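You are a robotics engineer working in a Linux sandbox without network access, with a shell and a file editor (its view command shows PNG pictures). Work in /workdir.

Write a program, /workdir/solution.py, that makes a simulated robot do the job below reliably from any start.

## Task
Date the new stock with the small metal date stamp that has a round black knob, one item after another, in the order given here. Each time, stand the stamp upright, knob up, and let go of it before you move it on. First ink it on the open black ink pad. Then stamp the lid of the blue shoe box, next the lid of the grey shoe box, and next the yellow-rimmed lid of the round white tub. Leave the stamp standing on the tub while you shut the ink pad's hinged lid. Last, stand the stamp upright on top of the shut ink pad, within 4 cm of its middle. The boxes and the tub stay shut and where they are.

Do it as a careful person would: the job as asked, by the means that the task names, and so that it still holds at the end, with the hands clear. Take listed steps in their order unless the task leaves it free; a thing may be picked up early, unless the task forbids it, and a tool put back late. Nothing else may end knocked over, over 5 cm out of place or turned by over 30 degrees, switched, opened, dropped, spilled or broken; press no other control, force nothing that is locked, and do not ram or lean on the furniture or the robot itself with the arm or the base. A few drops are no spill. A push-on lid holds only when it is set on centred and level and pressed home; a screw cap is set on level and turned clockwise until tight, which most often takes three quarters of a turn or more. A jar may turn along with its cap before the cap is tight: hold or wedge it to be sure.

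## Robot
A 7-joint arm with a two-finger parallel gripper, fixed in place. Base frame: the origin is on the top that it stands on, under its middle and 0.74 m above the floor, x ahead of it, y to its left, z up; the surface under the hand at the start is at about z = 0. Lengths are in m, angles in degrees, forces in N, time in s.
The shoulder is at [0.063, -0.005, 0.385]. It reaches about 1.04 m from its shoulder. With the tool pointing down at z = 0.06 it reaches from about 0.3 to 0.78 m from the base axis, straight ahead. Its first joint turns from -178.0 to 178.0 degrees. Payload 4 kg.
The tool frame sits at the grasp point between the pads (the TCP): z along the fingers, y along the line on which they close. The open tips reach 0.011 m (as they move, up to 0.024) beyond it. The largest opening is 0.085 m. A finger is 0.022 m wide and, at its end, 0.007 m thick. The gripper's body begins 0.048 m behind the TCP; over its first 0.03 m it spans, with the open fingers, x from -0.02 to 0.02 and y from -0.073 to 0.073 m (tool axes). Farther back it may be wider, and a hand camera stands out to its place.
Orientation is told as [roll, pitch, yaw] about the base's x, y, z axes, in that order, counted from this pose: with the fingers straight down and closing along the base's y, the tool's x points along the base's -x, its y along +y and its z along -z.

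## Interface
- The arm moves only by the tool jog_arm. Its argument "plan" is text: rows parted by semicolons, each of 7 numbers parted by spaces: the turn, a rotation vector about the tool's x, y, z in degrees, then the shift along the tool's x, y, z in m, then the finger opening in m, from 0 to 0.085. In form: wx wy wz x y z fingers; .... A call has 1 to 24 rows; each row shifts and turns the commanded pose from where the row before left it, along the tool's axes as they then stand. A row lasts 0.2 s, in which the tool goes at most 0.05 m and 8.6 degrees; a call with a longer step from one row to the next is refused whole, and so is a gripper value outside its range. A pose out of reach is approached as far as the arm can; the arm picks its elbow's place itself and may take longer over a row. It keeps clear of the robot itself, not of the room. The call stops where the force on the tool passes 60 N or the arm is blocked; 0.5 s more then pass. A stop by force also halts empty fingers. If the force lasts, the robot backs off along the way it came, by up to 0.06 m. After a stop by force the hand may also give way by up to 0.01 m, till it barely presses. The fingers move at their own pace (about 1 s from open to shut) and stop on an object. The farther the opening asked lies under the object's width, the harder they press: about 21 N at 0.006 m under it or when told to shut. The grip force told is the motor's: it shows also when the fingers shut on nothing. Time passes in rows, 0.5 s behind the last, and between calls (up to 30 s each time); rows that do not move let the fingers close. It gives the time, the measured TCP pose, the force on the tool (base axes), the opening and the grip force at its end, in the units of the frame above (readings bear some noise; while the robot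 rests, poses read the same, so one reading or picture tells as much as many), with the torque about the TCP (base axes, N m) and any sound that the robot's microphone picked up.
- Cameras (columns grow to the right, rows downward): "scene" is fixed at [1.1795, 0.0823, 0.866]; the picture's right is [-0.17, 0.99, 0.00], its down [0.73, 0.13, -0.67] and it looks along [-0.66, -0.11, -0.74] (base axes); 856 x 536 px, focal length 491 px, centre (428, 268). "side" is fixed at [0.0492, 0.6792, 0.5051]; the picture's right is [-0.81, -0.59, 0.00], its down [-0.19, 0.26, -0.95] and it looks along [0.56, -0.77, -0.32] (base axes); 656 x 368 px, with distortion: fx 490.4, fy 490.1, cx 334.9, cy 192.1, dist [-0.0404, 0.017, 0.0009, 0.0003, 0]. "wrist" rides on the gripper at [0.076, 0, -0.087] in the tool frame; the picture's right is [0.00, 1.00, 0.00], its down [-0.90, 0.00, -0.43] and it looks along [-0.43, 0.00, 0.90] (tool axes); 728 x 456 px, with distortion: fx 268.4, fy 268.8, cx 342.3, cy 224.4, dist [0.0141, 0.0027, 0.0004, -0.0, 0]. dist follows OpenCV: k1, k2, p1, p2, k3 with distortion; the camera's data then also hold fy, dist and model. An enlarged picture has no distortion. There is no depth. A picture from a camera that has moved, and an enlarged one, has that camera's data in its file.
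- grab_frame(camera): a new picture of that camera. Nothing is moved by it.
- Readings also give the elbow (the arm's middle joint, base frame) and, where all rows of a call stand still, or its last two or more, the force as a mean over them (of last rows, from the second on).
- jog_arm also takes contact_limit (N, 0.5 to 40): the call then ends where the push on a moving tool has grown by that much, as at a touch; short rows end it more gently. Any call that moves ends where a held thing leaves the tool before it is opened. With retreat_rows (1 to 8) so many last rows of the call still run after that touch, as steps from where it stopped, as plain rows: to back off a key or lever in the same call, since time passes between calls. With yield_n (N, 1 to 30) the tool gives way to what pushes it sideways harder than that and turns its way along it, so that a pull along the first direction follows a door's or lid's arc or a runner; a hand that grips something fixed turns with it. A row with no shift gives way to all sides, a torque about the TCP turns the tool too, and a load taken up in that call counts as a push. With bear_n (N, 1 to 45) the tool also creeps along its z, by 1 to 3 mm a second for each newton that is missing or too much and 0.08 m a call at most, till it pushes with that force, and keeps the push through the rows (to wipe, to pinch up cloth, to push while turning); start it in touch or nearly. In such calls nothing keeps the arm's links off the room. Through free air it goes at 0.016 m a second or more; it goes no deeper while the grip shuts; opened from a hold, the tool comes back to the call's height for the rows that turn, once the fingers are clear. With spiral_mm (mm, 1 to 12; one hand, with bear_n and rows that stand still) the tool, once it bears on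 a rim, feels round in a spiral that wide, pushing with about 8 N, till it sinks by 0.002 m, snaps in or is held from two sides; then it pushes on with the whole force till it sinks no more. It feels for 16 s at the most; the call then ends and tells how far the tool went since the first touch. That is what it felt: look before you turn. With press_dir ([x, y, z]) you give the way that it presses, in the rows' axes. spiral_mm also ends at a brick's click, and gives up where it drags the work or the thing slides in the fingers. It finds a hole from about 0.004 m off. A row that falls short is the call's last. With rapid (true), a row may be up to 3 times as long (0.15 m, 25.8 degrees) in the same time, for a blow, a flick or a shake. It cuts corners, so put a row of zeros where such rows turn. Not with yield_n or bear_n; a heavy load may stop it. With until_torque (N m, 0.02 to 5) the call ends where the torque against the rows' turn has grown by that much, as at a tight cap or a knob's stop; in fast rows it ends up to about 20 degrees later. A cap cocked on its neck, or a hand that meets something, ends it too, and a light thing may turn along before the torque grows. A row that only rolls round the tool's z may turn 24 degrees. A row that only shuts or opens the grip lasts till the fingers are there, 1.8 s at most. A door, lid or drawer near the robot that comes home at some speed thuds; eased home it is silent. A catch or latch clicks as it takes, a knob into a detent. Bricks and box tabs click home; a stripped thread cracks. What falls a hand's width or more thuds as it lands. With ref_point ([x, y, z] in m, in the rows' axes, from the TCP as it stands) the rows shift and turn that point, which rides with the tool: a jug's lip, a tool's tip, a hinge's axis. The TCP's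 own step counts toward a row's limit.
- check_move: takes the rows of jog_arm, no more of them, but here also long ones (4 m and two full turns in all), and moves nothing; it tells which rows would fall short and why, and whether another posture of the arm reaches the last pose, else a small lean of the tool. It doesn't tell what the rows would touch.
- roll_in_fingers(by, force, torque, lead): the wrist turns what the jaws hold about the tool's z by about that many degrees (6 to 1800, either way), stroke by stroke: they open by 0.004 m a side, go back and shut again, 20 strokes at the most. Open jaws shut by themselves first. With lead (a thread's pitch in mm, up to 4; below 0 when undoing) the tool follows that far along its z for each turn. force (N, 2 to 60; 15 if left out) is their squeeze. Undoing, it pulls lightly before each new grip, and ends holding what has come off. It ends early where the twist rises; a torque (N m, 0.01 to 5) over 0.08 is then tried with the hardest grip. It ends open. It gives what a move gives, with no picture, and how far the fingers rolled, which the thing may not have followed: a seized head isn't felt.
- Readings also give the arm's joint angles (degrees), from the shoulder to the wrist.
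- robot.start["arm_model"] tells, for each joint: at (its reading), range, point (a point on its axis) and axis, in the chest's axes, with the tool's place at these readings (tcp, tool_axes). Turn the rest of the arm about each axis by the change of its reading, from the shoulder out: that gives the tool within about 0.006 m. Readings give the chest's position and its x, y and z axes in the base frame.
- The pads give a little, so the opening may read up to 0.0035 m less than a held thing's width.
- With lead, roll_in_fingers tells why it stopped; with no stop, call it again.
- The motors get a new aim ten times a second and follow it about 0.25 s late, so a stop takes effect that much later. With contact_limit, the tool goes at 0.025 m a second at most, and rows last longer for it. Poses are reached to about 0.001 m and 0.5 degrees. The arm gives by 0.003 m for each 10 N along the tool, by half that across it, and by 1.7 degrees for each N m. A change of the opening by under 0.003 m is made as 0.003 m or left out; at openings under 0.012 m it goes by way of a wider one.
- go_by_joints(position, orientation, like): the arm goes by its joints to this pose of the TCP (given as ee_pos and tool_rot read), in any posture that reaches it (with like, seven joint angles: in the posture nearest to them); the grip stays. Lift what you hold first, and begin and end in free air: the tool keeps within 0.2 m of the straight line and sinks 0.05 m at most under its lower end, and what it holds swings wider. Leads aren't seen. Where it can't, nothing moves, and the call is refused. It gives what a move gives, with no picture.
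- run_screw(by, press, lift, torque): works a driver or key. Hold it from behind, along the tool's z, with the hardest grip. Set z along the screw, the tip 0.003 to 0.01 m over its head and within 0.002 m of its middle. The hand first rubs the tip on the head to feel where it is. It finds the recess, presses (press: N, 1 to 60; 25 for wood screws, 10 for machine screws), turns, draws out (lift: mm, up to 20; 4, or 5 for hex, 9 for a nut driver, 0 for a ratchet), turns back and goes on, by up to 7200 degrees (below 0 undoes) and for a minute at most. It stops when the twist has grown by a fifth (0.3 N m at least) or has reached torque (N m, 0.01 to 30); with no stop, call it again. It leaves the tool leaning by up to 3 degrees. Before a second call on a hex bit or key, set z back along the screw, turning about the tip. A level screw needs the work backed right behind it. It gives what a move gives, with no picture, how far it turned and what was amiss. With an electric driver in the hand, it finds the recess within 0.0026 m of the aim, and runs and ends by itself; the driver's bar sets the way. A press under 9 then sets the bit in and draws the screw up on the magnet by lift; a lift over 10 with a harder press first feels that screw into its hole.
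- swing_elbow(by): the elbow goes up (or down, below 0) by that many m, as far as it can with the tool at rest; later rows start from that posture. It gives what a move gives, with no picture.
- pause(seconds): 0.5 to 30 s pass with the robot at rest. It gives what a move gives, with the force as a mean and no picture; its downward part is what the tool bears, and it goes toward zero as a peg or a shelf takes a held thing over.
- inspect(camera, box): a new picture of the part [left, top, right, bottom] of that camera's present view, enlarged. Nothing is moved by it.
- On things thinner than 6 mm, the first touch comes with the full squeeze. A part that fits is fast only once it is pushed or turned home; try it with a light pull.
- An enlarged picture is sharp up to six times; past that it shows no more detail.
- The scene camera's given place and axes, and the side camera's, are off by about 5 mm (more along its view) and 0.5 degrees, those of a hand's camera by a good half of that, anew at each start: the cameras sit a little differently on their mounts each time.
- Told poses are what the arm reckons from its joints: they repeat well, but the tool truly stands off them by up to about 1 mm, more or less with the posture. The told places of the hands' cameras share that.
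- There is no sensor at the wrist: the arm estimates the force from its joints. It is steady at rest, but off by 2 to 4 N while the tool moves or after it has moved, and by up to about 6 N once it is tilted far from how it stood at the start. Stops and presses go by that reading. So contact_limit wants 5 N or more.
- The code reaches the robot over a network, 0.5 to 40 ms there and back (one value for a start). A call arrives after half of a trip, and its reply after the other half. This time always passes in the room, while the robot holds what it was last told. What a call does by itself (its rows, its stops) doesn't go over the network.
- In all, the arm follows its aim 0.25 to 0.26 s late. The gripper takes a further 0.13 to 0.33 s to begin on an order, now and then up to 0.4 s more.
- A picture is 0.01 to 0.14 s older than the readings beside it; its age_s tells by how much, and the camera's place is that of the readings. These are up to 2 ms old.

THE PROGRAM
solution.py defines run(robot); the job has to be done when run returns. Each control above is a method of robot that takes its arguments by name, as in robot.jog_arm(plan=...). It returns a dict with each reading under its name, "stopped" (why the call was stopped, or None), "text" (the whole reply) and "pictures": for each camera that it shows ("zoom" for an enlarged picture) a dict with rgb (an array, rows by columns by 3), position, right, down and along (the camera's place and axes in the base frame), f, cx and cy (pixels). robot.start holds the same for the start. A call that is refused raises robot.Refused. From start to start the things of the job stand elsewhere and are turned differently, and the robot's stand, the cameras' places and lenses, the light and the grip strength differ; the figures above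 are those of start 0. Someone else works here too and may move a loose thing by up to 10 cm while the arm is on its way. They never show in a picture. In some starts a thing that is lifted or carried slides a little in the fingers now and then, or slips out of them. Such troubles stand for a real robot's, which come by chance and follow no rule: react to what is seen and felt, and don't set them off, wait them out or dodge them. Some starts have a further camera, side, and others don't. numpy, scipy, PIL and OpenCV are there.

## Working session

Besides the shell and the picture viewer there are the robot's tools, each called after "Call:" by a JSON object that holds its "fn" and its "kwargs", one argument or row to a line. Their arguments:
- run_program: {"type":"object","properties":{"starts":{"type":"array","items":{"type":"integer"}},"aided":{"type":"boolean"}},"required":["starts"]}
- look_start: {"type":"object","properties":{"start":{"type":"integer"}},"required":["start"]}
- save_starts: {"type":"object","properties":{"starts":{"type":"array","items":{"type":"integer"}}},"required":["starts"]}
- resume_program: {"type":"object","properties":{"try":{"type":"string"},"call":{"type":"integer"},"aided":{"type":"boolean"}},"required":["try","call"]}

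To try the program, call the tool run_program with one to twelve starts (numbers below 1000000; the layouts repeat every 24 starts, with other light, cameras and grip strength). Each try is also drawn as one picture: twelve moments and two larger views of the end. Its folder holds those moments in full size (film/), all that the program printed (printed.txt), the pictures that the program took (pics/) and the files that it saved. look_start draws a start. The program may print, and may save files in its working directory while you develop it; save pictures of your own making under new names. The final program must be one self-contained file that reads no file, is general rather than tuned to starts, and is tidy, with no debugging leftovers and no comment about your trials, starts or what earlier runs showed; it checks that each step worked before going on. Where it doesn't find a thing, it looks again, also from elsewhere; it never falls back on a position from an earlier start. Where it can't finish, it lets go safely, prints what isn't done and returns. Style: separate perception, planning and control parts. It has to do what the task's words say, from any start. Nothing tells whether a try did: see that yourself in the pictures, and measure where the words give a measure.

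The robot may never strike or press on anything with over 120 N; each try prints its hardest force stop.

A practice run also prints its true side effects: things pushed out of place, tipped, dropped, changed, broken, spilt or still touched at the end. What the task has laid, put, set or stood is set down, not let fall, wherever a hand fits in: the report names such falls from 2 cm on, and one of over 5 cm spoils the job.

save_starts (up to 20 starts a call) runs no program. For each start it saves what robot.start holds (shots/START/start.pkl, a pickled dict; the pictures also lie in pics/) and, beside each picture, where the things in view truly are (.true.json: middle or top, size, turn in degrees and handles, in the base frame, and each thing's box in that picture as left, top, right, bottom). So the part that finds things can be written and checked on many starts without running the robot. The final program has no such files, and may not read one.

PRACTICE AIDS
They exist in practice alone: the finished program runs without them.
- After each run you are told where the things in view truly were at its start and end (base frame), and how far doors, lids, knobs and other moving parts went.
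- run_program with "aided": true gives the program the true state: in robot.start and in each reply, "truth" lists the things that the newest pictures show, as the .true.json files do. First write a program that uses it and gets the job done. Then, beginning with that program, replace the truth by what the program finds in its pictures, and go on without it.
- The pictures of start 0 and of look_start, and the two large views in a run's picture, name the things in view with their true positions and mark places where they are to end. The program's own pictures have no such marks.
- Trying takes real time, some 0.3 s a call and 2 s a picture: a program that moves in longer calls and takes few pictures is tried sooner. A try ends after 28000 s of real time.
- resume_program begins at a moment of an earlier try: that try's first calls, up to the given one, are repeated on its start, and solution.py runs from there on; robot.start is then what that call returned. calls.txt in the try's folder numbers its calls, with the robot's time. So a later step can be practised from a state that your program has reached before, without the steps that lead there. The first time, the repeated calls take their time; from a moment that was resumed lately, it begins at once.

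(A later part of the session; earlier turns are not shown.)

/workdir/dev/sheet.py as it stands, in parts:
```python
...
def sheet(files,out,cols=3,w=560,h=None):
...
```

Call:
{"fn": "run_program", "kwargs": {
  "starts": [0,5,7,8,12,16],
  "aided": true
}}

```text
start 0: the program crashed; ended at 58 s after 49 calls; force stops 0; side effects: dater tipped; picture: runs/004_start0/film.png
truly, at the start (base frame, m): date stamp middle [0.336, -0.033, 0.041], turned 72.0 degrees; ink pad middle [0.565, 0.048, 0.007], turned -113.0 degrees; box lid middle [0.82, -0.303, 0.102], turned 180.0 degrees; box lid middle [0.4, -0.303, 0.102], turned 180.0 degrees; lid middle [0.792, 0.167, 0.106], turned 119.0 degrees; ink pad lid middle [0.615, 0.027, 0.04], turned to 110.1 degrees (shut 0.0, open 180.0)
truly, at the end (base frame, m): date stamp middle [0.612, -0.253, 0.014], turned -178.0 degrees; ink pad middle [0.565, 0.048, 0.007], turned -113.0 degrees; box lid middle [0.82, -0.303, 0.102], turned 180.0 degrees; box lid middle [0.4, -0.303, 0.102], turned 180.0 degrees; lid middle [0.792, 0.167, 0.106], turned 119.0 degrees; ink pad lid middle [0.615, 0.027, 0.04], turned to 110.1 degrees (shut 0.0, open 180.0); shoe box middle [0.4, -0.303, 0.058], turned 180.0 degrees; shoe box middle [0.82, -0.303, 0.058], turned 180.0 degrees
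truly, parts that move: ink pad lid turns from 0 (shut) to 180 (open) degrees: 110.1 at the start, 110.1 to 110.1 on the way, 110.1 at the end
]
   33 jog 43.6 [0.8194, -0.3032, 0.192] [0.0, 25.1, 158.0] 0.0602 [-24, 66, -6, 40, 7, 49, -3]  
   34 jog 45.3 [0.7808, -0.2879, 0.2823] [0.0, 25.1, 158.0] 0.0602 [-24, 54, -6, 50, 7, 52, -3]  
post blue box stamp [0.815, -0.307, 0.16] 93.0 0 in hand [-17.   5. 127.] lid 110.1
placed off [-5. -4. -1.]
== grey box 12 4.5s
  option [  0.815  -0.307   0.189 -52.124  30.   ] [  0.4    -0.303   0.19  -71.706  30.   ] True
   37 jog 50.1 [0.7839, -0.2669, 0.2757] [0.0, 30.0, 128.0] 0.0602 [-8, 55, 13, 52, 10, 51, -43]  
pre grey box stamp [0.815, -0.307, 0.16] 93.0 0 in hand [-14.   0. 126.] lid 110.1
   39 jog 51.3 [0.8009, -0.2886, 0.2275] [0.0, 30.0, 128.1] 0.0602 [-10, 61, 13, 47, 9, 49, -42]  
near grey box stamp [0.815, -0.307, 0.16] 93.0 0 in hand [-14.   0.  70.] lid 110.1
   41 jog 52.6 [0.8147, -0.3067, 0.1887] [0.1, 30.0, 128.1] 0.0602 [-12, 66, 12, 42, 9, 48, -42]  
   42 jog 53.9 [0.8147, -0.3067, 0.1888] [0.0, 30.0, 128.1] 0.0294 [-12, 66, 12, 42, 9, 48, -42]  
held grey box stamp [0.815, -0.307, 0.16] 93.0 1 in hand [-14.  -0.  25.] lid 110.1
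   44 jog 56.6 [0.5158, -0.3037, 0.2252] [0.1, 29.9, 114.2] 0.0 [-3, 35, 28, 109, 13, 17, -54] stopped in row 11: the held thing left the tool; the commanded pose is now the measured one ['heard: thud', 'stopped in row 11: the held thing left the tool; the commanded pose is now the measured one']
hover grey box stamp [0.612, -0.253, 0.014] -178.0 88 in hand [-111. -109.  180.] lid 110.1
low grey box stamp [0.612, -0.253, 0.014] -178.0 88 in hand [-111. -109.  180.] lid 110.1
LOST
   47 pau 58.2 [0.5158, -0.3038, 0.2252] [0.1, 29.9, 114.2] 0.0 [-3, 35, 28, 109, 13, 17, -54]  
lost stamp [0.612, -0.253, 0.014] -178.0 88 in hand [-111. -109.  179.] lid 110.1
lost scene stamp [0.612, -0.253, 0.014] -178.0 88 in hand [-111. -109.  179.] lid 110.1
Traceback (most recent call last):
  File "solution.py", line 621, in run
    for n in('pad','blue box','grey box','tub'): move(n)
                                                 ~~~~^^^
  File "solution.py", line 616, in move
    print('LOST'); arm.rest(1); look('lost'); look('lost scene',scene=True); raise Unfinished('lost')
                                                                             ^^^^^^^^^^^^^^^^^^^^^^^^
<run_path>.Unfinished: lost

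start 5: the program crashed; ended at 22 s after 17 calls; force stops 0; side effects: dater tipped; picture: runs/004_start5/film.png
truly, at the start (base frame, m): date stamp middle [0.346, 0.077, 0.041], turned -125.0 degrees; ink pad middle [0.846, 0.073, 0.007], turned 26.0 degrees; box lid middle [0.97, -0.22, 0.102], turned 180.0 degrees; box lid middle [0.55, -0.22, 0.102], turned 180.0 degrees; lid middle [1.053, 0.021, 0.106], turned -178.0 degrees; ink pad lid middle [0.822, 0.122, 0.04], turned to 110.1 degrees (shut 0.0, open 180.0); green-striped trainer middle [0.182, -0.331, 0.447], turned -90.0 degrees; shoe box middle [0.55, -0.22, 0.058], turned 180.0 degrees
truly, at the end (base frame, m): date stamp middle [0.481, 0.032, 0.014], turned -140.0 degrees; ink pad middle [0.846, 0.073, 0.007], turned 26.0 degrees; box lid middle [0.97, -0.22, 0.102], turned 180.0 degrees; box lid middle [0.55, -0.22, 0.102], turned 180.0 degrees; lid middle [1.053, 0.021, 0.106], turned -178.0 degrees; ink pad lid middle [0.822, 0.122, 0.04], turned to 110.1 degrees (shut 0.0, open 180.0); shoe box middle [0.55, -0.22, 0.058], turned 180.0 degrees
truly, parts that move: ink pad lid turns from 0 (shut) to 180 (open) degrees: 110.1 at the start, 110.1 to 110.1 on the way, 110.1 at the end
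   1 go_ 8.4 [0.4789, 0.0344, 0.3795] [0.1, 20.1, -175.3] 0.0852 [-1, 4, -6, 111, 1, 45, -1]  
posture True
overview stamp [0.346, 0.077, 0.041] -125.0 0 in hand [-237.  -54.  273.] lid 110.1
overview scene stamp [0.346, 0.077, 0.041] -125.0 0 in hand [-237.  -54.  273.] lid 110.1
== pad 12 2.7s
  option [3.4600e-01 7.7000e-02 7.0000e-02 9.5077e+01 2.0000e+01] [  0.846   0.073   0.083 -14.688  20.   ] True
   5 jog 13.4 [0.3488, 0.0438, 0.1642] [-0.2, 20.1, -85.0] 0.0604 [-35, 33, -31, 131, -8, 24, 110]  
pre pad stamp [0.346, 0.077, 0.041] -125.0 0 in hand [-11.   1. 127.] lid 110.1
   7 jog 14.6 [0.3475, 0.0619, 0.1125] [-0.2, 20.2, -85.1] 0.0604 [-29, 42, -28, 134, -6, 12, 108]  
near pad stamp [0.346, 0.077, 0.041] -125.0 0 in hand [-10.   0.  72.] lid 110.1
   9 jog 16.1 [0.3452, 0.0768, 0.0701] [-0.2, 20.2, -85.1] 0.0604 [-25, 50, -26, 134, -5, 3, 107]  
   10 jog 17.7 [0.3456, 0.0769, 0.0699] [-0.2, 20.2, -85.1] 0.0296 [-25, 50, -26, 134, -5, 3, 107]  
held pad stamp [0.346, 0.077, 0.041] -125.0 0 in hand [-10.   1.  27.] lid 110.1
   12 jog 19.8 [0.4751, 0.0755, 0.1783] [-0.3, 19.9, -113.6] 0.0 [-19, 34, -21, 118, -17, 23, 84] stopped in row 9: the held thing left the tool; the commanded pose is now the measured one ['stopped in row 9: the held thing left the tool; the commanded pose is now the measured one']
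hover pad stamp [0.481, 0.032, 0.014] -140.0 88 in hand [-91.  24. 142.] lid 110.1
low pad stamp [0.481, 0.032, 0.014] -140.0 88 in hand [-91.  24. 142.] lid 110.1
LOST
   15 pau 21.4 [0.475, 0.0756, 0.1785] [-0.2, 19.9, -113.5] 0.0 [-19, 34, -21, 118, -18, 23, 84]  
lost stamp [0.481, 0.032, 0.014] -140.0 88 in hand [-91.  23. 142.] lid 110.1
lost scene stamp [0.481, 0.032, 0.014] -140.0 88 in hand [-91.  23. 142.] lid 110.1
Traceback (most recent call last):
  File "solution.py", line 621, in run
    for n in('pad','blue box','grey box','tub'): move(n)
                                                 ~~~~^^^
  File "solution.py", line 616, in move
    print('LOST'); arm.rest(1); look('lost'); look('lost scene',scene=True); raise Unfinished('lost')
                                                                             ^^^^^^^^^^^^^^^^^^^^^^^^
<run_path>.Unfinished: lost

start 7: the program ran to its end; ended at 123 s after 96 calls; force stops 0; side effects: none; picture: runs/004_start7/film.png
truly, at the start (base frame, m): date stamp middle [0.564, 0.419, 0.041], turned -131.0 degrees; ink pad middle [0.552, 0.07, 0.007], turned -3.0 degrees; box lid middle [0.294, -0.17, 0.102], turned 90.0 degrees; box lid middle [0.294, 0.25, 0.102], turned 90.0 degrees; lid middle [0.481, -0.089, 0.106], turned -23.0 degrees; ink pad lid middle [0.555, 0.124, 0.04], turned to 110.1 degrees (shut 0.0, open 180.0); green-striped trainer middle [0.07, 0.618, 0.447], turned 180.0 degrees; shoe box middle [0.294, 0.25, 0.058], turned 90.0 degrees; trail shoe middle [0.062, 0.619, 0.278], turned -179.0 degrees; green-striped trainer middle [0.069, 0.731, 0.446], turned 179.0 degrees; knit trainer middle [0.055, 0.628, 0.623], turned -178.0 degrees; trail shoe middle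 [0.06, 0.731, 0.277], turned 179.0 degrees; mesh trainer middle [0.062, 0.629, 0.101], turned -179.0 degrees
truly, at the end (base frame, m): date stamp middle [0.552, 0.069, 0.056], turned -123.0 degrees; ink pad middle [0.552, 0.07, 0.007], turned -3.0 degrees; box lid middle [0.294, -0.17, 0.102], turned 90.0 degrees; box lid middle [0.294, 0.25, 0.102], turned 90.0 degrees; lid middle [0.481, -0.089, 0.106], turned -23.0 degrees; ink pad lid middle [0.552, 0.07, 0.014], turned to -0.0 degrees (shut 0.0, open 180.0); soda crystals tub middle [0.481, -0.089, 0.054], turned -23.0 degrees; shoe box middle [0.294, 0.25, 0.058], turned 90.0 degrees; shoe box middle [0.294, -0.17, 0.058], turned 90.0 degrees
truly, parts that move: ink pad lid turns from 0 (shut) to 180 (open) degrees: 110.1 at the start, -0 to 110.1 on the way, -0 at the end
r along as the tool got ['heard: thud', "stopped in row 4: the force on the tool changed by as much as was asked; the commanded pose now lies on the row's line, as far along as the tool got"]
touch True [0.5496 0.0596 0.0416]
   76 jog 99.8 [0.5504, 0.0602, 0.142] [-0.1, 20.0, 88.1] 0.0 [41, 53, 39, 92, -14, 49, -95]  
   77 jog 101.5 [0.5499, 0.0597, 0.1417] [-0.1, 20.0, 88.1] 0.0605 [41, 53, 39, 92, -14, 49, -95]  
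lid after stamp [0.482, -0.089, 0.151] -143.0 0 in hand [145.  63.  43.] lid -0.0
lid after scene stamp [0.482, -0.089, 0.151] -143.0 0 in hand [145.  63.  43.] lid -0.0
== pad 12 3.4s
  option [ 0.482 -0.089  0.181 38.081  0.   ] [ 0.552  0.07   0.086 58.084  0.   ] True
   81 jog 108.2 [0.5183, -0.0097, 0.282] [0.1, 10.6, 149.9] 0.0605 [19, 23, 23, 105, -5, 44, -26]  
   82 jog 111.1 [0.4828, -0.0881, 0.2819] [0.3, 0.0, -141.9] 0.0605 [-9, 24, 4, 100, -2, 55, 52]  
pre pad stamp [0.482, -0.089, 0.151] -143.0 0 in hand [ -1.  -0. 131.] lid -0.0
   84 jog 112.2 [0.483, -0.0884, 0.2264] [0.0, -0.2, -141.9] 0.0605 [-10, 29, 3, 104, -2, 47, 52]  
near pad stamp [0.482, -0.089, 0.151] -143.0 0 in hand [-1. -0. 75.] lid -0.0
   86 jog 113.6 [0.4831, -0.0883, 0.1813] [0.1, -0.1, -141.9] 0.0605 [-10, 34, 3, 107, -2, 39, 52]  
   87 jog 115.1 [0.4829, -0.0884, 0.1811] [0.0, -0.1, -141.9] 0.0296 [-10, 34, 3, 107, -2, 39, 52]  
held pad stamp [0.482, -0.089, 0.151] -143.0 0 in hand [-1. -0. 30.] lid -0.0
   89 jog 117.0 [0.5528, 0.0712, 0.2111] [0.3, 0.2, -121.9] 0.0296 [7, 37, -2, 92, 1, 50, 49]  
hover pad stamp [0.552, 0.071, 0.181] -123.0 0 in hand [-1. -1. 30.] lid -0.0
   91 jog 118.3 [0.552, 0.07, 0.1054] [0.2, -0.3, -121.9] 0.0296 [7, 48, -1, 96, 2, 36, 48]  
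low pad stamp [0.551, 0.069, 0.076] -123.0 0 in hand [-1. -0. 29.] lid -0.0
   93 jog 120.2 [0.5521, 0.0702, 0.0858] [0.2, -0.3, -121.9] 0.0296 [7, 50, -1, 96, 2, 34, 48] stopped in row 7: the force on the tool changed by as much as was asked; the commanded pose now lies on the row's line, as far along as the tool got ["stopped in row 7: the force on the tool changed by as much as was asked; the commanded pose now lies on the row's line, as far along as the tool got"]
touch True [ 0.1  0.2 -0.2]
   94 jog 121.5 [0.5521, 0.0702, 0.0858] [0.2, -0.3, -121.9] 0.0605 [7, 50, -1, 96, 2, 34, 48]  
   95 jog 123.2 [0.5529, 0.0706, 0.1855] [-0.3, -0.2, -121.9] 0.0605 [6, 40, -3, 93, 2, 48, 48]  
post pad stamp [0.552, 0.069, 0.056] -123.0 0 in hand [ -1.   1. 130.] lid -0.0
placed off [ 0. -1. -1.]

start 8: the program ran to its end; ended at 127 s after 95 calls; force stops 0; side effects: none; picture: runs/004_start8/film.png
truly, at the start (base frame, m): date stamp middle [0.353, 0.17, 0.041], turned 125.0 degrees; ink pad middle [0.613, 0.08, 0.007], turned -47.0 degrees; box lid middle [0.87, -0.116, 0.102], turned 180.0 degrees; box lid middle [0.45, -0.116, 0.102], turned 180.0 degrees; lid middle [0.964, 0.131, 0.106], turned 42.0 degrees; ink pad lid middle [0.653, 0.117, 0.04], turned to 110.1 degrees (shut 0.0, open 180.0); shoe box middle [0.45, -0.116, 0.058], turned 180.0 degrees; green-striped trainer middle [0.082, -0.331, 0.447], turned -90.0 degrees; trail shoe middle [0.081, -0.338, 0.278], turned -89.0 degrees
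truly, at the end (base frame, m): date stamp middle [0.612, 0.08, 0.056], turned 164.0 degrees; ink pad middle [0.613, 0.08, 0.007], turned -47.0 degrees; box lid middle [0.87, -0.116, 0.102], turned 180.0 degrees; box lid middle [0.45, -0.116, 0.102], turned 180.0 degrees; lid middle [0.964, 0.131, 0.106], turned 42.0 degrees; ink pad lid middle [0.613, 0.08, 0.014], turned to -0.0 degrees (shut 0.0, open 180.0); shoe box middle [0.45, -0.116, 0.058], turned 180.0 degrees; shoe box middle [0.87, -0.116, 0.058], turned 180.0 degrees; soda crystals tub middle [0.964, 0.131, 0.054], turned 42.0 degrees
truly, parts that move: ink pad lid turns from 0 (shut) to 180 (open) degrees: 110.1 at the start, -0 to 110.1 on the way, -0 at the end
as much as was asked; the commanded pose now lies on the row's line, as far along as the tool got ['heard: thud', "stopped in row 3: the force on the tool changed by as much as was asked; the commanded pose now lies on the row's line, as far along as the tool got"]
touch True [0.6031 0.0799 0.0415]
   76 jog 103.7 [0.6034, 0.0798, 0.1412] [0.1, 29.9, 78.2] 0.0 [48, 74, 66, 67, -34, 77, -97]  
   77 jog 105.5 [0.6034, 0.0797, 0.1409] [0.2, 29.9, 78.2] 0.06 [48, 74, 66, 67, -34, 77, -97]  
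lid after stamp [0.963, 0.134, 0.151] 164.0 0 in hand [-105. -341.  -73.] lid -0.0
lid after scene stamp [0.963, 0.134, 0.151] 164.0 0 in hand [-105. -341.  -73.] lid -0.0
== pad 12 2.6s
  option [ 0.963  0.134  0.181  8.448 45.   ] [ 0.613  0.08   0.086  8.243 45.   ] True
   81 jog 112.4 [0.8925, 0.1236, 0.2511] [-0.3, 44.9, -171.7] 0.06 [12, 56, 8, 63, -20, 17, 15]  
pre pad stamp [0.963, 0.134, 0.151] 164.0 0 in hand [-20.   1. 121.] lid -0.0
   83 jog 113.5 [0.9317, 0.1296, 0.2116] [-0.3, 44.8, -171.7] 0.06 [12, 64, 10, 52, -20, 20, 14]  
near pad stamp [0.963, 0.134, 0.151] 164.0 0 in hand [-20.   1.  65.] lid -0.0
   85 jog 114.9 [0.9629, 0.134, 0.1808] [-0.3, 44.9, -171.7] 0.06 [12, 72, 12, 39, -20, 25, 11]  
   86 jog 116.6 [0.9628, 0.1342, 0.1805] [-0.3, 44.9, -171.7] 0.0292 [12, 72, 12, 39, -20, 25, 11]  
held pad stamp [0.963, 0.135, 0.151] 164.0 1 in hand [-21.  -1.  21.] lid -0.0
   88 jog 119.9 [0.6122, 0.079, 0.2111] [-0.3, 44.9, -171.7] 0.0292 [-4, 36, -15, 126, -14, -28, 18]  
hover pad stamp [0.612, 0.08, 0.182] 164.0 1 in hand [-21.  -1.  21.] lid -0.0
   90 jog 121.2 [0.6124, 0.079, 0.1053] [-0.2, 44.8, -171.7] 0.0292 [-3, 54, -14, 126, -9, -45, 16]  
low pad stamp [0.612, 0.08, 0.076] 164.0 1 in hand [-21.  -1.  21.] lid -0.0
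   92 jog 123.4 [0.6124, 0.0795, 0.0849] [-0.3, 44.9, -171.7] 0.0292 [-3, 58, -14, 125, -8, -48, 16] stopped in row 8: the force on the tool changed by as much as was asked; the commanded pose now lies on the row's line, as far along as the tool got ["stopped in row 8: the force on the tool changed by as much as was asked; the commanded pose now lies on the row's line, as far along as the tool got"]
touch True [-0.6 -0.5 -1.1]
   93 jog 124.7 [0.6124, 0.0795, 0.0849] [-0.3, 44.9, -171.7] 0.0608 [-3, 58, -14, 125, -8, -48, 16]  
   94 jog 126.6 [0.5424, 0.0692, 0.156] [-0.3, 44.9, -171.7] 0.0608 [-4, 45, -16, 140, -9, -50, 14]  
post pad stamp [0.612, 0.08, 0.056] 164.0 0 in hand [-21.  -0. 121.] lid -0.0
placed off [-1.  0. -1.]

start 12: the program ran to its end; ended at 122 s after 95 calls; force stops 0; side effects: none; picture: runs/004_start12/film.png
truly, at the start (base frame, m): date stamp middle [0.351, -0.098, 0.041], turned 19.0 degrees; ink pad middle [0.455, -0.035, 0.007], turned -88.0 degrees; box lid middle [0.861, -0.27, 0.102], turned 180.0 degrees; box lid middle [0.441, -0.27, 0.102], turned 180.0 degrees; lid middle [0.918, -0.018, 0.106], turned 59.0 degrees; ink pad lid middle [0.509, -0.033, 0.04], turned to 110.1 degrees (shut 0.0, open 180.0)
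truly, at the end (base frame, m): date stamp middle [0.458, -0.037, 0.056], turned -10.0 degrees; ink pad middle [0.455, -0.035, 0.007], turned -88.0 degrees; box lid middle [0.861, -0.27, 0.102], turned 180.0 degrees; box lid middle [0.447, -0.271, 0.102], turned -179.0 degrees; lid middle [0.918, -0.018, 0.106], turned 59.0 degrees; ink pad lid middle [0.455, -0.035, 0.014], turned to -0.0 degrees (shut 0.0, open 180.0); shoe box middle [0.447, -0.271, 0.058], turned -179.0 degrees; trail shoe middle [0.195, -0.432, 0.278], turned -94.0 degrees; mesh trainer middle [0.186, -0.431, 0.101], turned -94.0 degrees
truly, parts that move: ink pad lid turns from 0 (shut) to 180 (open) degrees: 110.1 at the start, -0 to 110.1 on the way, -0 at the end
 after scene stamp [0.919, -0.018, 0.151] -46.0 0 in hand [470.  25. -95.] lid -0.0
== pad 12 2.7s
  option [ 9.190e-01 -1.800e-02  1.810e-01 -1.194e+00  3.000e+01] [ 0.455 -0.035  0.086 34.95  30.   ] True
   81 jog 107.5 [0.8699, -0.0176, 0.2677] [0.1, 29.9, 178.7] 0.06 [5, 57, 17, 48, -19, 46, 9]  ['hardest press of base, trunk or arm so far: 43 N']
pre pad stamp [0.919, -0.018, 0.151] -46.0 0 in hand [-16.  -1. 126.] lid -0.0
   83 jog 108.6 [0.8971, -0.0185, 0.2182] [0.1, 29.8, 178.7] 0.06 [4, 65, 16, 41, -19, 47, 8]  ['hardest press of base, trunk or arm so far: 43 N']
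near pad stamp [0.919, -0.018, 0.151] -46.0 0 in hand [-14.  -1.  69.] lid -0.0
   85 jog 110.0 [0.9199, -0.0187, 0.1799] [0.1, 29.8, 178.7] 0.06 [2, 72, 17, 31, -19, 48, 6]  ['hardest press of base, trunk or arm so far: 43 N']
   86 jog 111.5 [0.9199, -0.0187, 0.1799] [0.1, 29.8, 178.7] 0.0293 [2, 72, 17, 31, -19, 48, 6]  ['hardest press of base, trunk or arm so far: 43 N']
held pad stamp [0.919, -0.018, 0.152] -46.0 0 in hand [-15.  -1.  24.] lid -0.0
   88 jog 115.3 [0.4559, -0.0348, 0.2107] [0.0, 30.1, -145.2] 0.0293 [-59, 33, -46, 132, -15, 6, 71]  ['hardest press of base, trunk or arm so far: 43 N']
hover pad stamp [0.455, -0.035, 0.182] -10.0 1 in hand [-15.  -0.  24.] lid -0.0
   90 jog 116.6 [0.4558, -0.0346, 0.1058] [0.0, 30.1, -145.2] 0.0293 [-53, 53, -39, 134, -12, -14, 77]  ['hardest press of base, trunk or arm so far: 43 N']
low pad stamp [0.455, -0.035, 0.077] -10.0 1 in hand [-15.  -0.  24.] lid -0.0
   92 jog 118.9 [0.4597, -0.0356, 0.0855] [1.2, 30.1, -144.0] 0.0293 [-52, 56, -37, 134, -10, -18, 78] stopped in row 8: the force on the tool changed by as much as was asked; the commanded pose now lies on the row's line, as far along as the tool got ['the upper arm leant on something, up to 30 N', 'hardest press of base, trunk or arm so far: 43 N', "stopped in row 8: the force on the tool changed by as much as was asked; the commanded pose now li
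touch True [ 4.7 -0.6 -0.5]
   93 jog 120.2 [0.4593, -0.036, 0.0846] [0.9, 30.0, -144.3] 0.06 [-52, 56, -37, 134, -10, -18, 78]  ['the upper arm leant on something, up to 14 N', 'hardest press of base, trunk or arm so far: 43 N']
   94 jog 121.9 [0.4174, -0.0652, 0.171] [-0.4, 29.8, -144.9] 0.06 [-66, 40, -45, 136, -9, 1, 76]  ['the upper arm leant on something, up to 13 N', 'hardest press of base, trunk or arm so far: 43 N']
post pad stamp [0.458, -0.037, 0.056] -10.0 0 in hand [-14.   1. 124.] lid -0.0
placed off [ 3. -2. -1.]

start 16: the program crashed; ended at 77 s after 66 calls; force stops 0; side effects: dater tipped; picture: runs/004_start16/film.png
truly, at the start (base frame, m): date stamp middle [0.3, -0.05, 0.041], turned -26.0 degrees; ink pad middle [0.747, 0.012, 0.007], turned -3.0 degrees; box lid middle [0.888, -0.22, 0.102], turned 180.0 degrees; box lid middle [0.468, -0.22, 0.102], turned 180.0 degrees; lid middle [1.023, 0.101, 0.106], turned 171.0 degrees; ink pad lid middle [0.75, 0.066, 0.04], turned to 110.1 degrees (shut 0.0, open 180.0); green-striped trainer middle [0.132, -0.381, 0.447], turned -90.0 degrees; shoe box middle [0.468, -0.22, 0.058], turned 180.0 degrees; trail shoe middle [0.131, -0.388, 0.278], turned -89.0 degrees; knit trainer middle [0.121, -0.395, 0.623], turned -88.0 degrees
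truly, at the end (base frame, m): date stamp middle [0.571, -0.124, 0.129], turned 161.0 degrees; ink pad middle [0.747, 0.012, 0.007], turned -3.0 degrees; box lid middle [0.888, -0.22, 0.102], turned 180.0 degrees; box lid middle [0.468, -0.22, 0.102], turned 180.0 degrees; lid middle [1.023, 0.101, 0.106], turned 171.0 degrees; ink pad lid middle [0.75, 0.066, 0.04], turned to 110.1 degrees (shut 0.0, open 180.0); shoe box middle [0.468, -0.22, 0.058], turned 180.0 degrees; shoe box middle [0.888, -0.22, 0.058], turned 180.0 degrees
truly, parts that move: ink pad lid turns from 0 (shut) to 180 (open) degrees: 110.1 at the start, 110.1 to 110.1 on the way, 110.1 at the end
ng as the tool got"]
touch True [-0.7 -1.2 -0.9]
   50 jog 64.9 [0.4673, -0.2211, 0.189] [-0.2, 35.0, 132.0] 0.06 [0, 32, 24, 134, -18, -16, -13]  
   51 jog 66.6 [0.4286, -0.1787, 0.2705] [-0.3, 35.0, 131.6] 0.06 [38, 20, 62, 138, -26, 2, -5]  
post grey box stamp [0.468, -0.221, 0.16] 155.0 0 in hand [-16.  -1. 124.] lid 110.1
placed off [ 0. -1. -1.]
== tub 12 1.1s
  option [  0.468  -0.221   0.189 -68.432  60.   ] [ 1.023  0.101  0.181  5.993 60.   ] True
   54 jog 69.6 [0.4369, -0.1402, 0.2388] [-0.6, 60.0, 110.6] 0.06 [69, 70, 77, 136, -57, 8, -30]  
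pre tub stamp [0.468, -0.221, 0.16] 155.0 0 in hand [-25.   1. 114.] lid 110.1
   56 jog 70.8 [0.4544, -0.1845, 0.2109] [-0.4, 60.1, 111.2] 0.06 [53, 63, 60, 136, -57, -11, -30]  
near tub stamp [0.468, -0.221, 0.16] 155.0 0 in hand [-25.   1.  59.] lid 110.1
   58 jog 72.1 [0.468, -0.2219, 0.1887] [-0.4, 60.1, 111.1] 0.06 [41, 63, 51, 134, -51, -20, -34]  
   59 jog 73.5 [0.4679, -0.2217, 0.1887] [-0.5, 60.1, 111.1] 0.0292 [41, 63, 51, 134, -50, -20, -34]  
held tub stamp [0.468, -0.221, 0.16] 155.0 0 in hand [-25.  -0.  14.] lid 110.1
   61 jog 75.1 [0.5975, -0.1466, 0.2161] [0.0, 59.8, 128.5] 0.0 [46, 59, 54, 122, -46, -16, -25] stopped in row 6: the held thing left the tool; the commanded pose is now the measured one ['stopped in row 6: the held thing left the tool; the commanded pose is now the measured one']
hover tub stamp [0.571, -0.124, 0.129] 161.0 113 in hand [-92.   7.  14.] lid 110.1
low tub stamp [0.571, -0.124, 0.129] 161.0 113 in hand [-92.   7.  14.] lid 110.1
LOST
   64 pau 76.7 [0.5971, -0.1469, 0.216] [-0.2, 59.8, 128.3] 0.0 [46, 59, 54, 122, -46, -16, -25]  
lost stamp [0.571, -0.124, 0.129] 161.0 113 in hand [-92.   6.  14.] lid 110.1
lost scene stamp [0.571, -0.124, 0.129] 161.0 113 in hand [-92.   6.  14.] lid 110.1
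Traceback (most recent call last):
  File "solution.py", line 621, in run
    for n in('pad','blue box','grey box','tub'): move(n)
                                                 ~~~~^^^
  File "solution.py", line 616, in move
    print('LOST'); arm.rest(1); look('lost'); look('lost scene',scene=True); raise Unfinished('lost')
                                                                             ^^^^^^^^^^^^^^^^^^^^^^^^
<run_path>.Unfinished: lost
```

```bash
cd /workdir; grep -n -e 'option' -e 'leant' -e '==' -e chk -e MOVED runs/004_start12/printed.txt | cut -c1-200; sed -n 50,64p runs/004_start12/printed.txt | cut -c1-140; grep -h -e MOVED -e chk runs/004_*/printed.txt | cut -c1-200; for s in 0 5 7 8 12 16; do echo $s; grep -E '^(held|hover|low|placed|touch)' runs/004_start$s/printed.txt | sed -E 's/stamp \[[^]]*\]//; s/lid.*//; s/in hand//' | tr -s ' ' | tr '\n' '|'; echo; done; ls runs/004_start12/film
```

```text
5:== pad 12 2.9s
6:  option [ 3.51e-01 -9.80e-02  7.00e-02  7.14e+01  0.00e+00] [ 0.455 -0.035  0.083 14.95   0.   ] True
24:== blue box 12 1.4s
25:  option [ 0.454 -0.035  0.083 34.937 30.   ] [  0.861  -0.27    0.19  -18.624  30.   ] True
28:   23 jog 32.1 [0.4348, -0.0481, 0.1211] [0.0, 30.1, -145.4] 0.06 [-60, 51, -43, 137, -20, -13, 88]  ['the upper arm leant on something, up to 21 N']
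30:MOVED 33.7 box1 [0.441, -0.27, 0.102] [0.447, -0.271, 0.102] 180.0 -179.0
31:   25 jog 33.7 [0.4547, -0.0371, 0.0851] [0.7, 30.1, -144.9] 0.06 [-54, 58, -41, 135, -19, -19, 87]  ['the upper arm leant on something, up to 45 N', 'hardest press of base, trunk or arm so far: 43
32:   26 jog 35.0 [0.4541, -0.0363, 0.0833] [0.5, 30.0, -145.0] 0.0295 [-54, 58, -40, 134, -19, -19, 87]  ['the upper arm leant on something, up to 20 N', 'hardest press of base, trunk or arm so far: 
34:   28 jog 39.5 [0.8599, -0.2713, 0.2251] [-0.2, 30.4, 161.2] 0.0295 [-13, 65, 20, 38, -24, 48, 10]  ['the upper arm leant on something, up to 19 N', 'hardest press of base, trunk or arm so far: 43 
44:== grey box 12 2.9s
45:  option [  0.863  -0.271   0.189 -38.644  35.   ] [  0.447  -0.271   0.19  -54.999  35.   ] True
63:== tub 12 1.4s
64:  option [  0.445  -0.271   0.189 -65.139  35.   ] [ 9.180e-01 -1.800e-02  1.810e-01 -1.195e+00  3.500e+01] True
82:== lid 3 0.8s
83:  option [  0.545  -0.032   0.119   4.95  -10.   ]
96:== pad 12 2.7s
97:  option [ 9.190e-01 -1.800e-02  1.810e-01 -1.194e+00  3.000e+01] [ 0.455 -0.035  0.086 34.95  30.   ] True
109:   92 jog 118.9 [0.4597, -0.0356, 0.0855] [1.2, 30.1, -144.0] 0.0293 [-52, 56, -37, 134, -10, -18, 78] stopped in row 8: the force on the tool changed by as much as was asked; the commanded pose n
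111:   93 jog 120.2 [0.4593, -0.036, 0.0846] [0.9, 30.0, -144.3] 0.06 [-52, 56, -37, 134, -10, -18, 78]  ['the upper arm leant on something, up to 14 N', 'hardest press of base, trunk or arm so far: 4
112:   94 jog 121.9 [0.4174, -0.0652, 0.171] [-0.4, 29.8, -144.9] 0.06 [-66, 40, -45, 136, -9, 1, 76]  ['the upper arm leant on something, up to 13 N', 'hardest press of base, trunk or arm so far: 43 
   41 jog 54.6 [0.8619, -0.271, 0.1877] [0.0, 35.0, 141.2] 0.06 [-3, 69, 33, 44, -21, 40, -18]  ['hardest press of base, trunk or arm so far
   42 jog 56.1 [0.8622, -0.2708, 0.1879] [0.0, 35.1, 141.2] 0.0295 [-3, 69, 33, 44, -21, 40, -18]  ['hardest press of base, trunk or arm so 
held grey box stamp [0.863, -0.271, 0.16] -93.0 1 in hand [-15.  -0.  23.] lid 110.1
   44 jog 59.6 [0.4461, -0.2712, 0.2241] [0.0, 34.8, 125.1] 0.0295 [0, 28, 32, 131, -20, -6, -10]  ['hardest press of base, trunk or arm so 
hover grey box stamp [0.447, -0.271, 0.196] -109.0 1 in hand [-16.  -1.  23.] lid 110.1
   46 jog 60.6 [0.4461, -0.2714, 0.2092] [0.0, 34.8, 125.1] 0.0295 [-3, 30, 29, 132, -19, -9, -11]  ['hardest press of base, trunk or arm so
low grey box stamp [0.447, -0.271, 0.181] -109.0 1 in hand [-16.  -1.  23.] lid 110.1
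   48 jog 62.8 [0.4466, -0.2715, 0.1873] [-0.2, 35.1, 125.0] 0.0295 [-6, 33, 24, 132, -18, -15, -13] stopped in row 8: the force on the tool
touch True [-0.4 -0.5 -2.7]
   49 jog 64.1 [0.4466, -0.2715, 0.1872] [-0.2, 35.1, 125.0] 0.06 [-6, 33, 24, 132, -18, -15, -13]  ['hardest press of base, trunk or arm so
   50 jog 66.0 [0.4134, -0.224, 0.2697] [-0.2, 35.1, 124.9] 0.06 [30, 21, 60, 137, -25, 2, -6]  ['hardest press of base, trunk or arm so far
post grey box stamp [0.445, -0.271, 0.16] -110.0 0 in hand [-17.   1. 122.] lid 110.1
placed off [-2.  0. -1.]
== tub 12 1.4s
  option [  0.445  -0.271   0.189 -65.139  35.   ] [ 9.180e-01 -1.800e-02  1.810e-01 -1.195e+00  3.500e+01] True
MOVED 33.7 box1 [0.441, -0.27, 0.102] [0.447, -0.271, 0.102] 180.0 -179.0
0
held pad 72.0 0 [ 3. 0. 29.] |hover pad 105.0 0 [ 2. 1. 29.] |low pad 105.0 0 [ 2. 0. 29.] |touch True [-0.3 0.2 0.1]|placed off [-1. 0. 0.]|held blue box 104.0 0 [-12. 0. 27.] |hover blue box 93.0 4 [-15. 2. 27.] |low blue box 93.0 4 [-16. 2. 27.] |touch True [ 0.2 -0.8 2.4]|placed off [-5. -4. -1.]|held grey box 93.0 1 [-14. -0. 25.] |hover grey box -178.0 88 [-111. -109. 180.] |low grey box -178.0 88 [-111. -109. 180.] |
5
held pad -125.0 0 [-10. 1. 27.] |hover pad -140.0 88 [-91. 24. 142.] |low pad -140.0 88 [-91. 24. 142.] |
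7
held pad -131.0 0 [ 0. 0. 29.] |hover pad -123.0 0 [ 0. -0. 29.] |low pad -123.0 0 [ 0. -0. 30.] |touch True [ 0.3 -0.1 -0.1]|placed off [0. 0. 0.]|held blue box -123.0 1 [ 1. 0. 29.] |hover blue box -167.0 1 [ 1. 1. 29.] |low blue box -167.0 1 [ 1. 0. 29.] |touch True [ 0.2 0.1 -0.9]|placed off [ 1. 0. -1.]|held grey box -167.0 0 [ 1. -0. 29.] |hover grey box -84.0 1 [ 0. 0. 29.] |low grey box -84.0 1 [ 1. -0. 29.] |touch True [ 0. 0.1 -1. ]|placed off [ 0. 1. -1.]|held tub -84.0 0 [-0. -0. 29.] |hover tub -143.0 0 [-0. 0. 29.] |low tub -143.0 0 [-1. -0. 29.] |touch True [ 1.4 0.5 -0.4]|placed off [1. 0. 0.]|touch True [0.5496 0.0596 0.0416]|held pad -143.0 0 [-1. -0. 30.] |hover pad -123.0 0 [-1. -1. 30.] |low pad -123.0 0 [-1. -0. 29.] |touch True [ 0.1 0.2 -0.2]|placed off [ 0. -1. -1.]|
8
held pad 125.0 0 [-0. -0. 29.] |hover pad 73.0 0 [-0. -1. 29.] |low pad 73.0 0 [-1. -0. 29.] |touch True [ 0. -0.4 0.2]|placed off [-1. -1. 0.]|held blue box 73.0 1 [-12. -1. 27.] |hover blue box 57.0 1 [-12. -0. 27.] |low blue box 57.0 1 [-13. -0. 26.] |touch True [ 0.3 -0.3 0. ]|placed off [-1. 0. -1.]|held grey box 57.0 1 [-11. 1. 26.] |hover grey box 19.0 1 [-12. 1. 26.] |low grey box 19.0 1 [-12. 0. 26.] |touch True [ 0. -1.6 -1.4]|placed off [-1. -2. -1.]|held tub 19.0 2 [-21. -0. 20.] |hover tub 165.0 1 [-21. -2. 20.] |low tub 165.0 1 [-20. -1. 20.] |touch True [-0.4 1.2 -0.2]|placed off [-1. 3. 0.]|touch True [0.6031 0.0799 0.0415]|held pad 164.0 1 [-21. -1. 21.] |hover pad 164.0 1 [-21. -1. 21.] |low pad 164.0 1 [-21. -1. 21.] |touch True [-0.6 -0.5 -1.1]|placed off [-1. 0. -1.]|
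12
held pad 19.0 0 [-0. 0. 29.] |hover pad -38.0 0 [-1. 0. 29.] |low pad -38.0 0 [-1. -0. 30.] |touch True [0.3 0.7 0.1]|placed off [-1. 0. 0.]|held blue box -38.0 0 [-13. -1. 26.] |hover blue box -91.0 1 [-14. -1. 26.] |low blue box -91.0 1 [-14. -1. 26.] |touch True [ 1.4 -1.1 -0.5]|placed off [ 2. -1. -1.]|held grey box -93.0 1 [-15. -0. 23.] |hover grey box -109.0 1 [-16. -1. 23.] |low grey box -109.0 1 [-16. -1. 23.] |touch True [-0.4 -0.5 -2.7]|placed off [-2. 0. -1.]|held tub -110.0 0 [-16. -0. 24.] |hover tub -46.0 0 [-16. 0. 24.] |low tub -46.0 0 [-17. -1. 24.] |touch True [ 0.7 -0.9 -0.6]|placed off [1. 0. 0.]|touch True [ 0.4393 -0.0352 0.0409]|held pad -46.0 0 [-15. -1. 24.] |hover pad -10.0 1 [-15. -0. 24.] |low pad -10.0 1 [-15. -0. 24.] |touch True [ 4.7 -0.6 -0.5]|placed off [ 3. -2. -1.]|
16
held pad -26.0 0 [ 3. 0. 29.] |hover pad -83.0 0 [ 2. -0. 29.] |low pad -86.0 0 [ 3. 0. 29.] |touch True [-0.4 0.2 -0.2]|placed off [-1. 0. 0.]|held blue box -86.0 0 [-17. 0. 23.] |hover blue box -162.0 1 [-16. 0. 24.] |low blue box -162.0 1 [-17. 0. 24.] |touch True [ 0.8 0. -1.1]|placed off [ 0. 0. -1.]|held grey box -161.0 0 [-17. -0. 24.] |hover grey box 155.0 0 [-16. -0. 24.] |low grey box 155.0 0 [-17. 0. 25.] |touch True [-0.7 -1.2 -0.9]|placed off [ 0. -1. -1.]|held tub 155.0 0 [-25. -0. 14.] |hover tub 161.0 113 [-92. 7. 14.] |low tub 161.0 113 [-92. 7. 14.] |
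00_0s.png
01_8s.png
02_21s.png
03_34s.png
04_46s.png
05_60s.png
06_71s.png
07_83s.png
08_93s.png
09_101s.png
10_115s.png
11_122s.png
```

View /workdir/runs/004_start12/film.png

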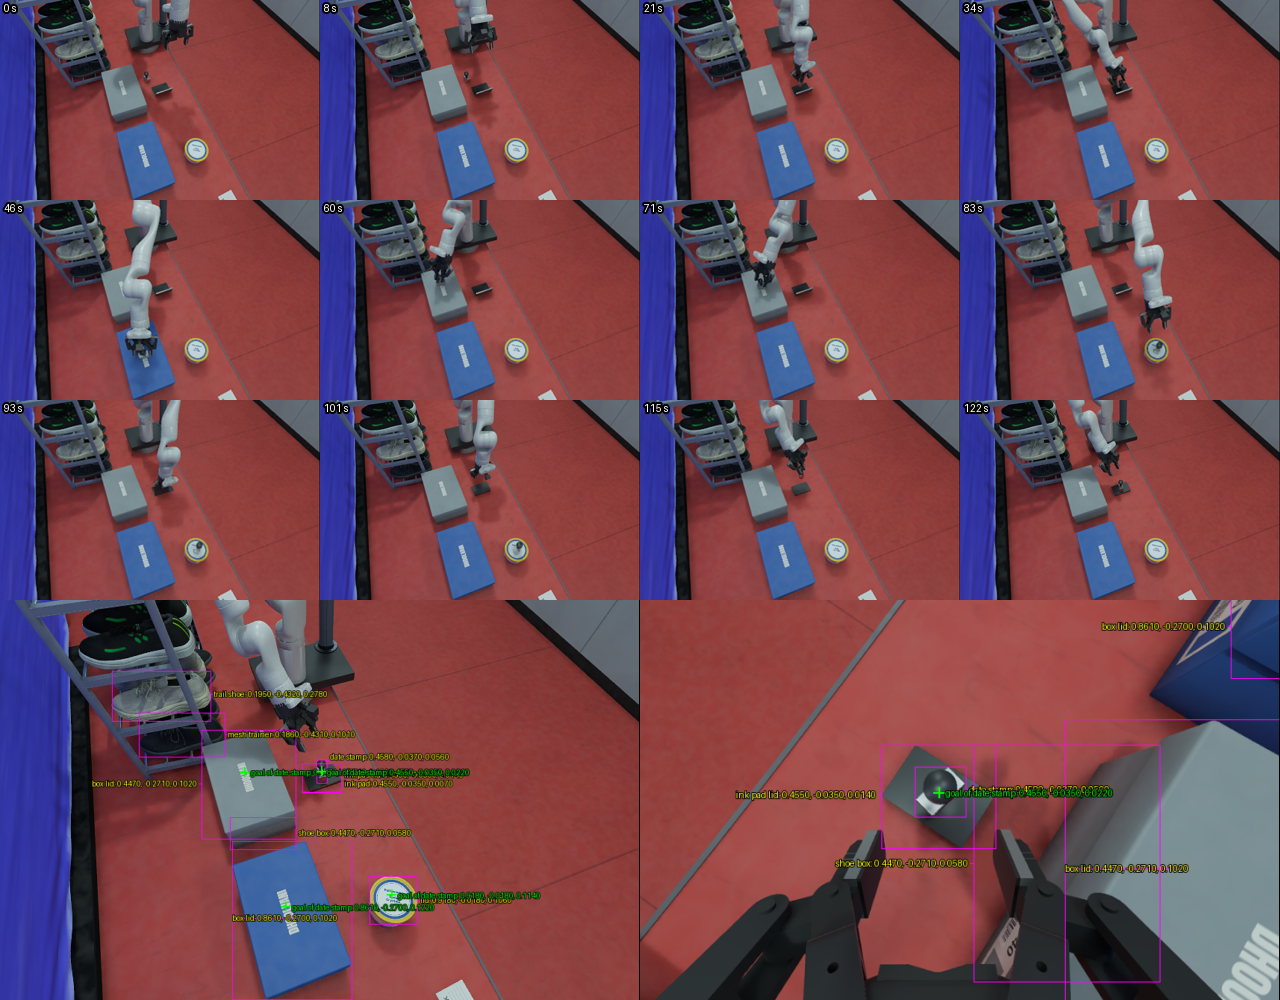

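```bash
cd /workdir; cat > dev/nullfit.py <<'EOF'
import re,glob,pickle,numpy as np
from scipy.spatial.transform import Rotation as Rot
m=pickle.load(open('shots/0/start.pkl','rb'))['arm_model']
P=np.array(m['point'])+[0,0,.3848]; A=np.array(m['axis']); A/=np.linalg.norm(A,axis=1)[:,None]; q0=np.array(m['at']); T=np.array(m['tcp'])+[0,0,.3848]; TA=np.array(m['tool_axes']).T
def fk(q):
    R=np.eye(3); t=np.zeros(3); ps=[];ax=[]
    for i in range(7):
        p=R@P[i]+t; a=R@A[i]; ps.append(p); ax.append(a)
        r=Rot.from_rotvec(a*np.radians(q[i]-q0[i])).as_matrix(); R=r@R; t=r@(t-p)+p
    x=R@T+t; J=np.array([np.r_[np.cross(a,x-p),a] for a,p in zip(ax,ps)]).T
    return x,R@TA,J,np.array(ps)
def logs(f):
    out=[]
    for l in open(f):
        g=re.match(r'\s+(\d+) (jog|go_|swi) (\S+) (\[.*?\]) (\[.*?\]) (\S+) (\[.*?\])',l)
        if g: out.append((g[2],np.array(eval(g[4])),np.array(eval(g[5])),np.array(eval(g[7]),float)))
    return out
if __name__=='__main__':
    for s in (7,8,16):
        L=logs(f'runs/004_start{s}/printed.txt'); 
        N=[];Q=[]
        for k,p,r,q in L:
            n=np.linalg.svd(fk(q)[2])[2][-1]; n*=np.sign(n[2]); N.append(n);Q.append(q)
        N=np.array(N);Q=np.array(Q)
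        b=(N*Q).sum(1); ref=np.linalg.lstsq(N,b,rcond=1e-2)[0]
        print(s,'ref',ref.round(),'resid',(N@ref-b).std().round(1),'vs first',(N@Q[0]-b).std().round(1),Q[0])
        print((N@Q[0]-b).round().astype(int).tolist())
        print([int(round((N[i]+N[i+1])@(Q[i+1]-Q[i])/2)) for i in range(len(Q)-1)])
EOF
python3 dev/nullfit.py
```

```text
7 ref [ 90. -70. -84.   5. -82. 134. -39.] resid 8.5 vs first 10.7 [ 22.   4.   7. 111.  -1.  45.   1.]
[0, 5, 4, 5, 5, -1, -6, -8, -8, 1, 1, -4, -6, -6, 14, 8, 0, 0, 31, 31, 18, 3, 3, 16, 14, 13, 13, 21, 21, 17, 14, 14, 14, 13, 11, 11, 21, 2, 2, 6, 9, 15, 16, 8, 8, -1, 1, -4, -9, -9, -6, -13, -14, -14, -6]
[-1, 0, -1, 0, 2, -1, 0, 0, -1, 0, 0, 0, 0, 0, 0, 0, 0, 0, 0, 0, 0, 0, -9, 1, -1, 0, 0, 0, -1, -1, 0, 2, 0, 0, 0, 0, 10, 0, 0, 0, 0, 0, 0, 0, 4, 0, -1, 0, 0, 1, -1, 0, 0, -1]
8 ref [  -8.  247.   16.   -7.  -65. -127.  -34.] resid 6.7 vs first 31.7 [  6.   4.  -6. 111.   0.  45.   0.]
[0, -31, -34, -33, -33, -25, -26, -26, -26, -22, -31, 31, 32, 31, -34, -34, -33, -33, -32, -31, -31, -31, -31, -24, -20, 15, 15, -37, -69, -68, -67, -67, -37, -37, -36, -36, -35, -72, -72, -76, -69, -68, -67, -63, -63, -27, -28, -28, -28, 33, 33, 33, 33, 32]
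[20, -2, 0, 0, 1, 0, -1, 0, 0, 1, 0, 0, 0, 13, 0, -1, 0, -1, -1, 0, 0, 0, 1, 0, -1, 0, 18, -7, 1, -1, 0, -12, 0, -1, 0, 0, -1, 0, 3, -1, 2, -1, -2, 0, -4, 0, 0, 0, -20, 1, 0, 0, 1]
16 ref [-81. 171.  82.   6.  52. -23.  66.] resid 5.4 vs first 10.7 [  9.   4.   8. 111.  -1.  45.   1.]
[0, 6, -1, -10, -10, -20, -19, -20, -20, -19, -6, 14, 10, 9, 9, 4, 4, 3, 3, 4, 3, 4, 4, 4, 1, 0, 0, 0, -17, -32, 2, -7, -8, -6]
[-7, 1, 0, 0, -12, -1, 1, 0, -1, 1, -7, 0, 0, 0, 1, 0, 0, 0, -1, 1, -1, 0, 0, 22, 0, -1, 0, 14, 11, -9, 0, 1, -2]
```

```bash
cd /workdir; cat > dev/recs.py <<'EOF'
import glob,pickle,cv2,numpy as np
def load(f):
    d=pickle.load(open(f,'rb'))
    for p in d['pictures'].values(): p['rgb']=cv2.imdecode(p['rgb'],1)
    return d
def recs(pattern,tags=None):
    for f in sorted(glob.glob(f'runs/{pattern}/rec*.pkl')):
        d=pickle.load(open(f,'rb'))
        if tags is None or any(d['tag'].startswith(t) for t in tags):
            for p in d['pictures'].values(): p['rgb']=cv2.imdecode(p['rgb'],1)
            d['file']=f; yield d
def label(d,k=None):
    im=(d['pictures'][k] if k else list(d['pictures'].values())[0])['rgb'][:,:,::-1].copy()
    cv2.putText(im,d['file'][9:-4].replace('/rec',':')+' '+d['tag'],(8,28),0,0.9,(0,255,255),2); return im
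EOF
python3 -c "
import sys; sys.path.insert(0,'dev')
from recs import *; from sheet import sheet
ims=[label(d) for d in recs('004_start8',['overview','pre','low','hover pad','hover tub','lid before','post pad']) if 'scene' not in d['tag']]
ims+=[label(d) for s in (0,5,16) for d in recs(f'004_start{s}',['lost'])]
ims+=[label(d) for d in recs('004_start7',['pre blue','low pad','post tub'])]
print(len(ims)); sheet(ims,'dev/s.png',5,380)
"
```

```text
27
```

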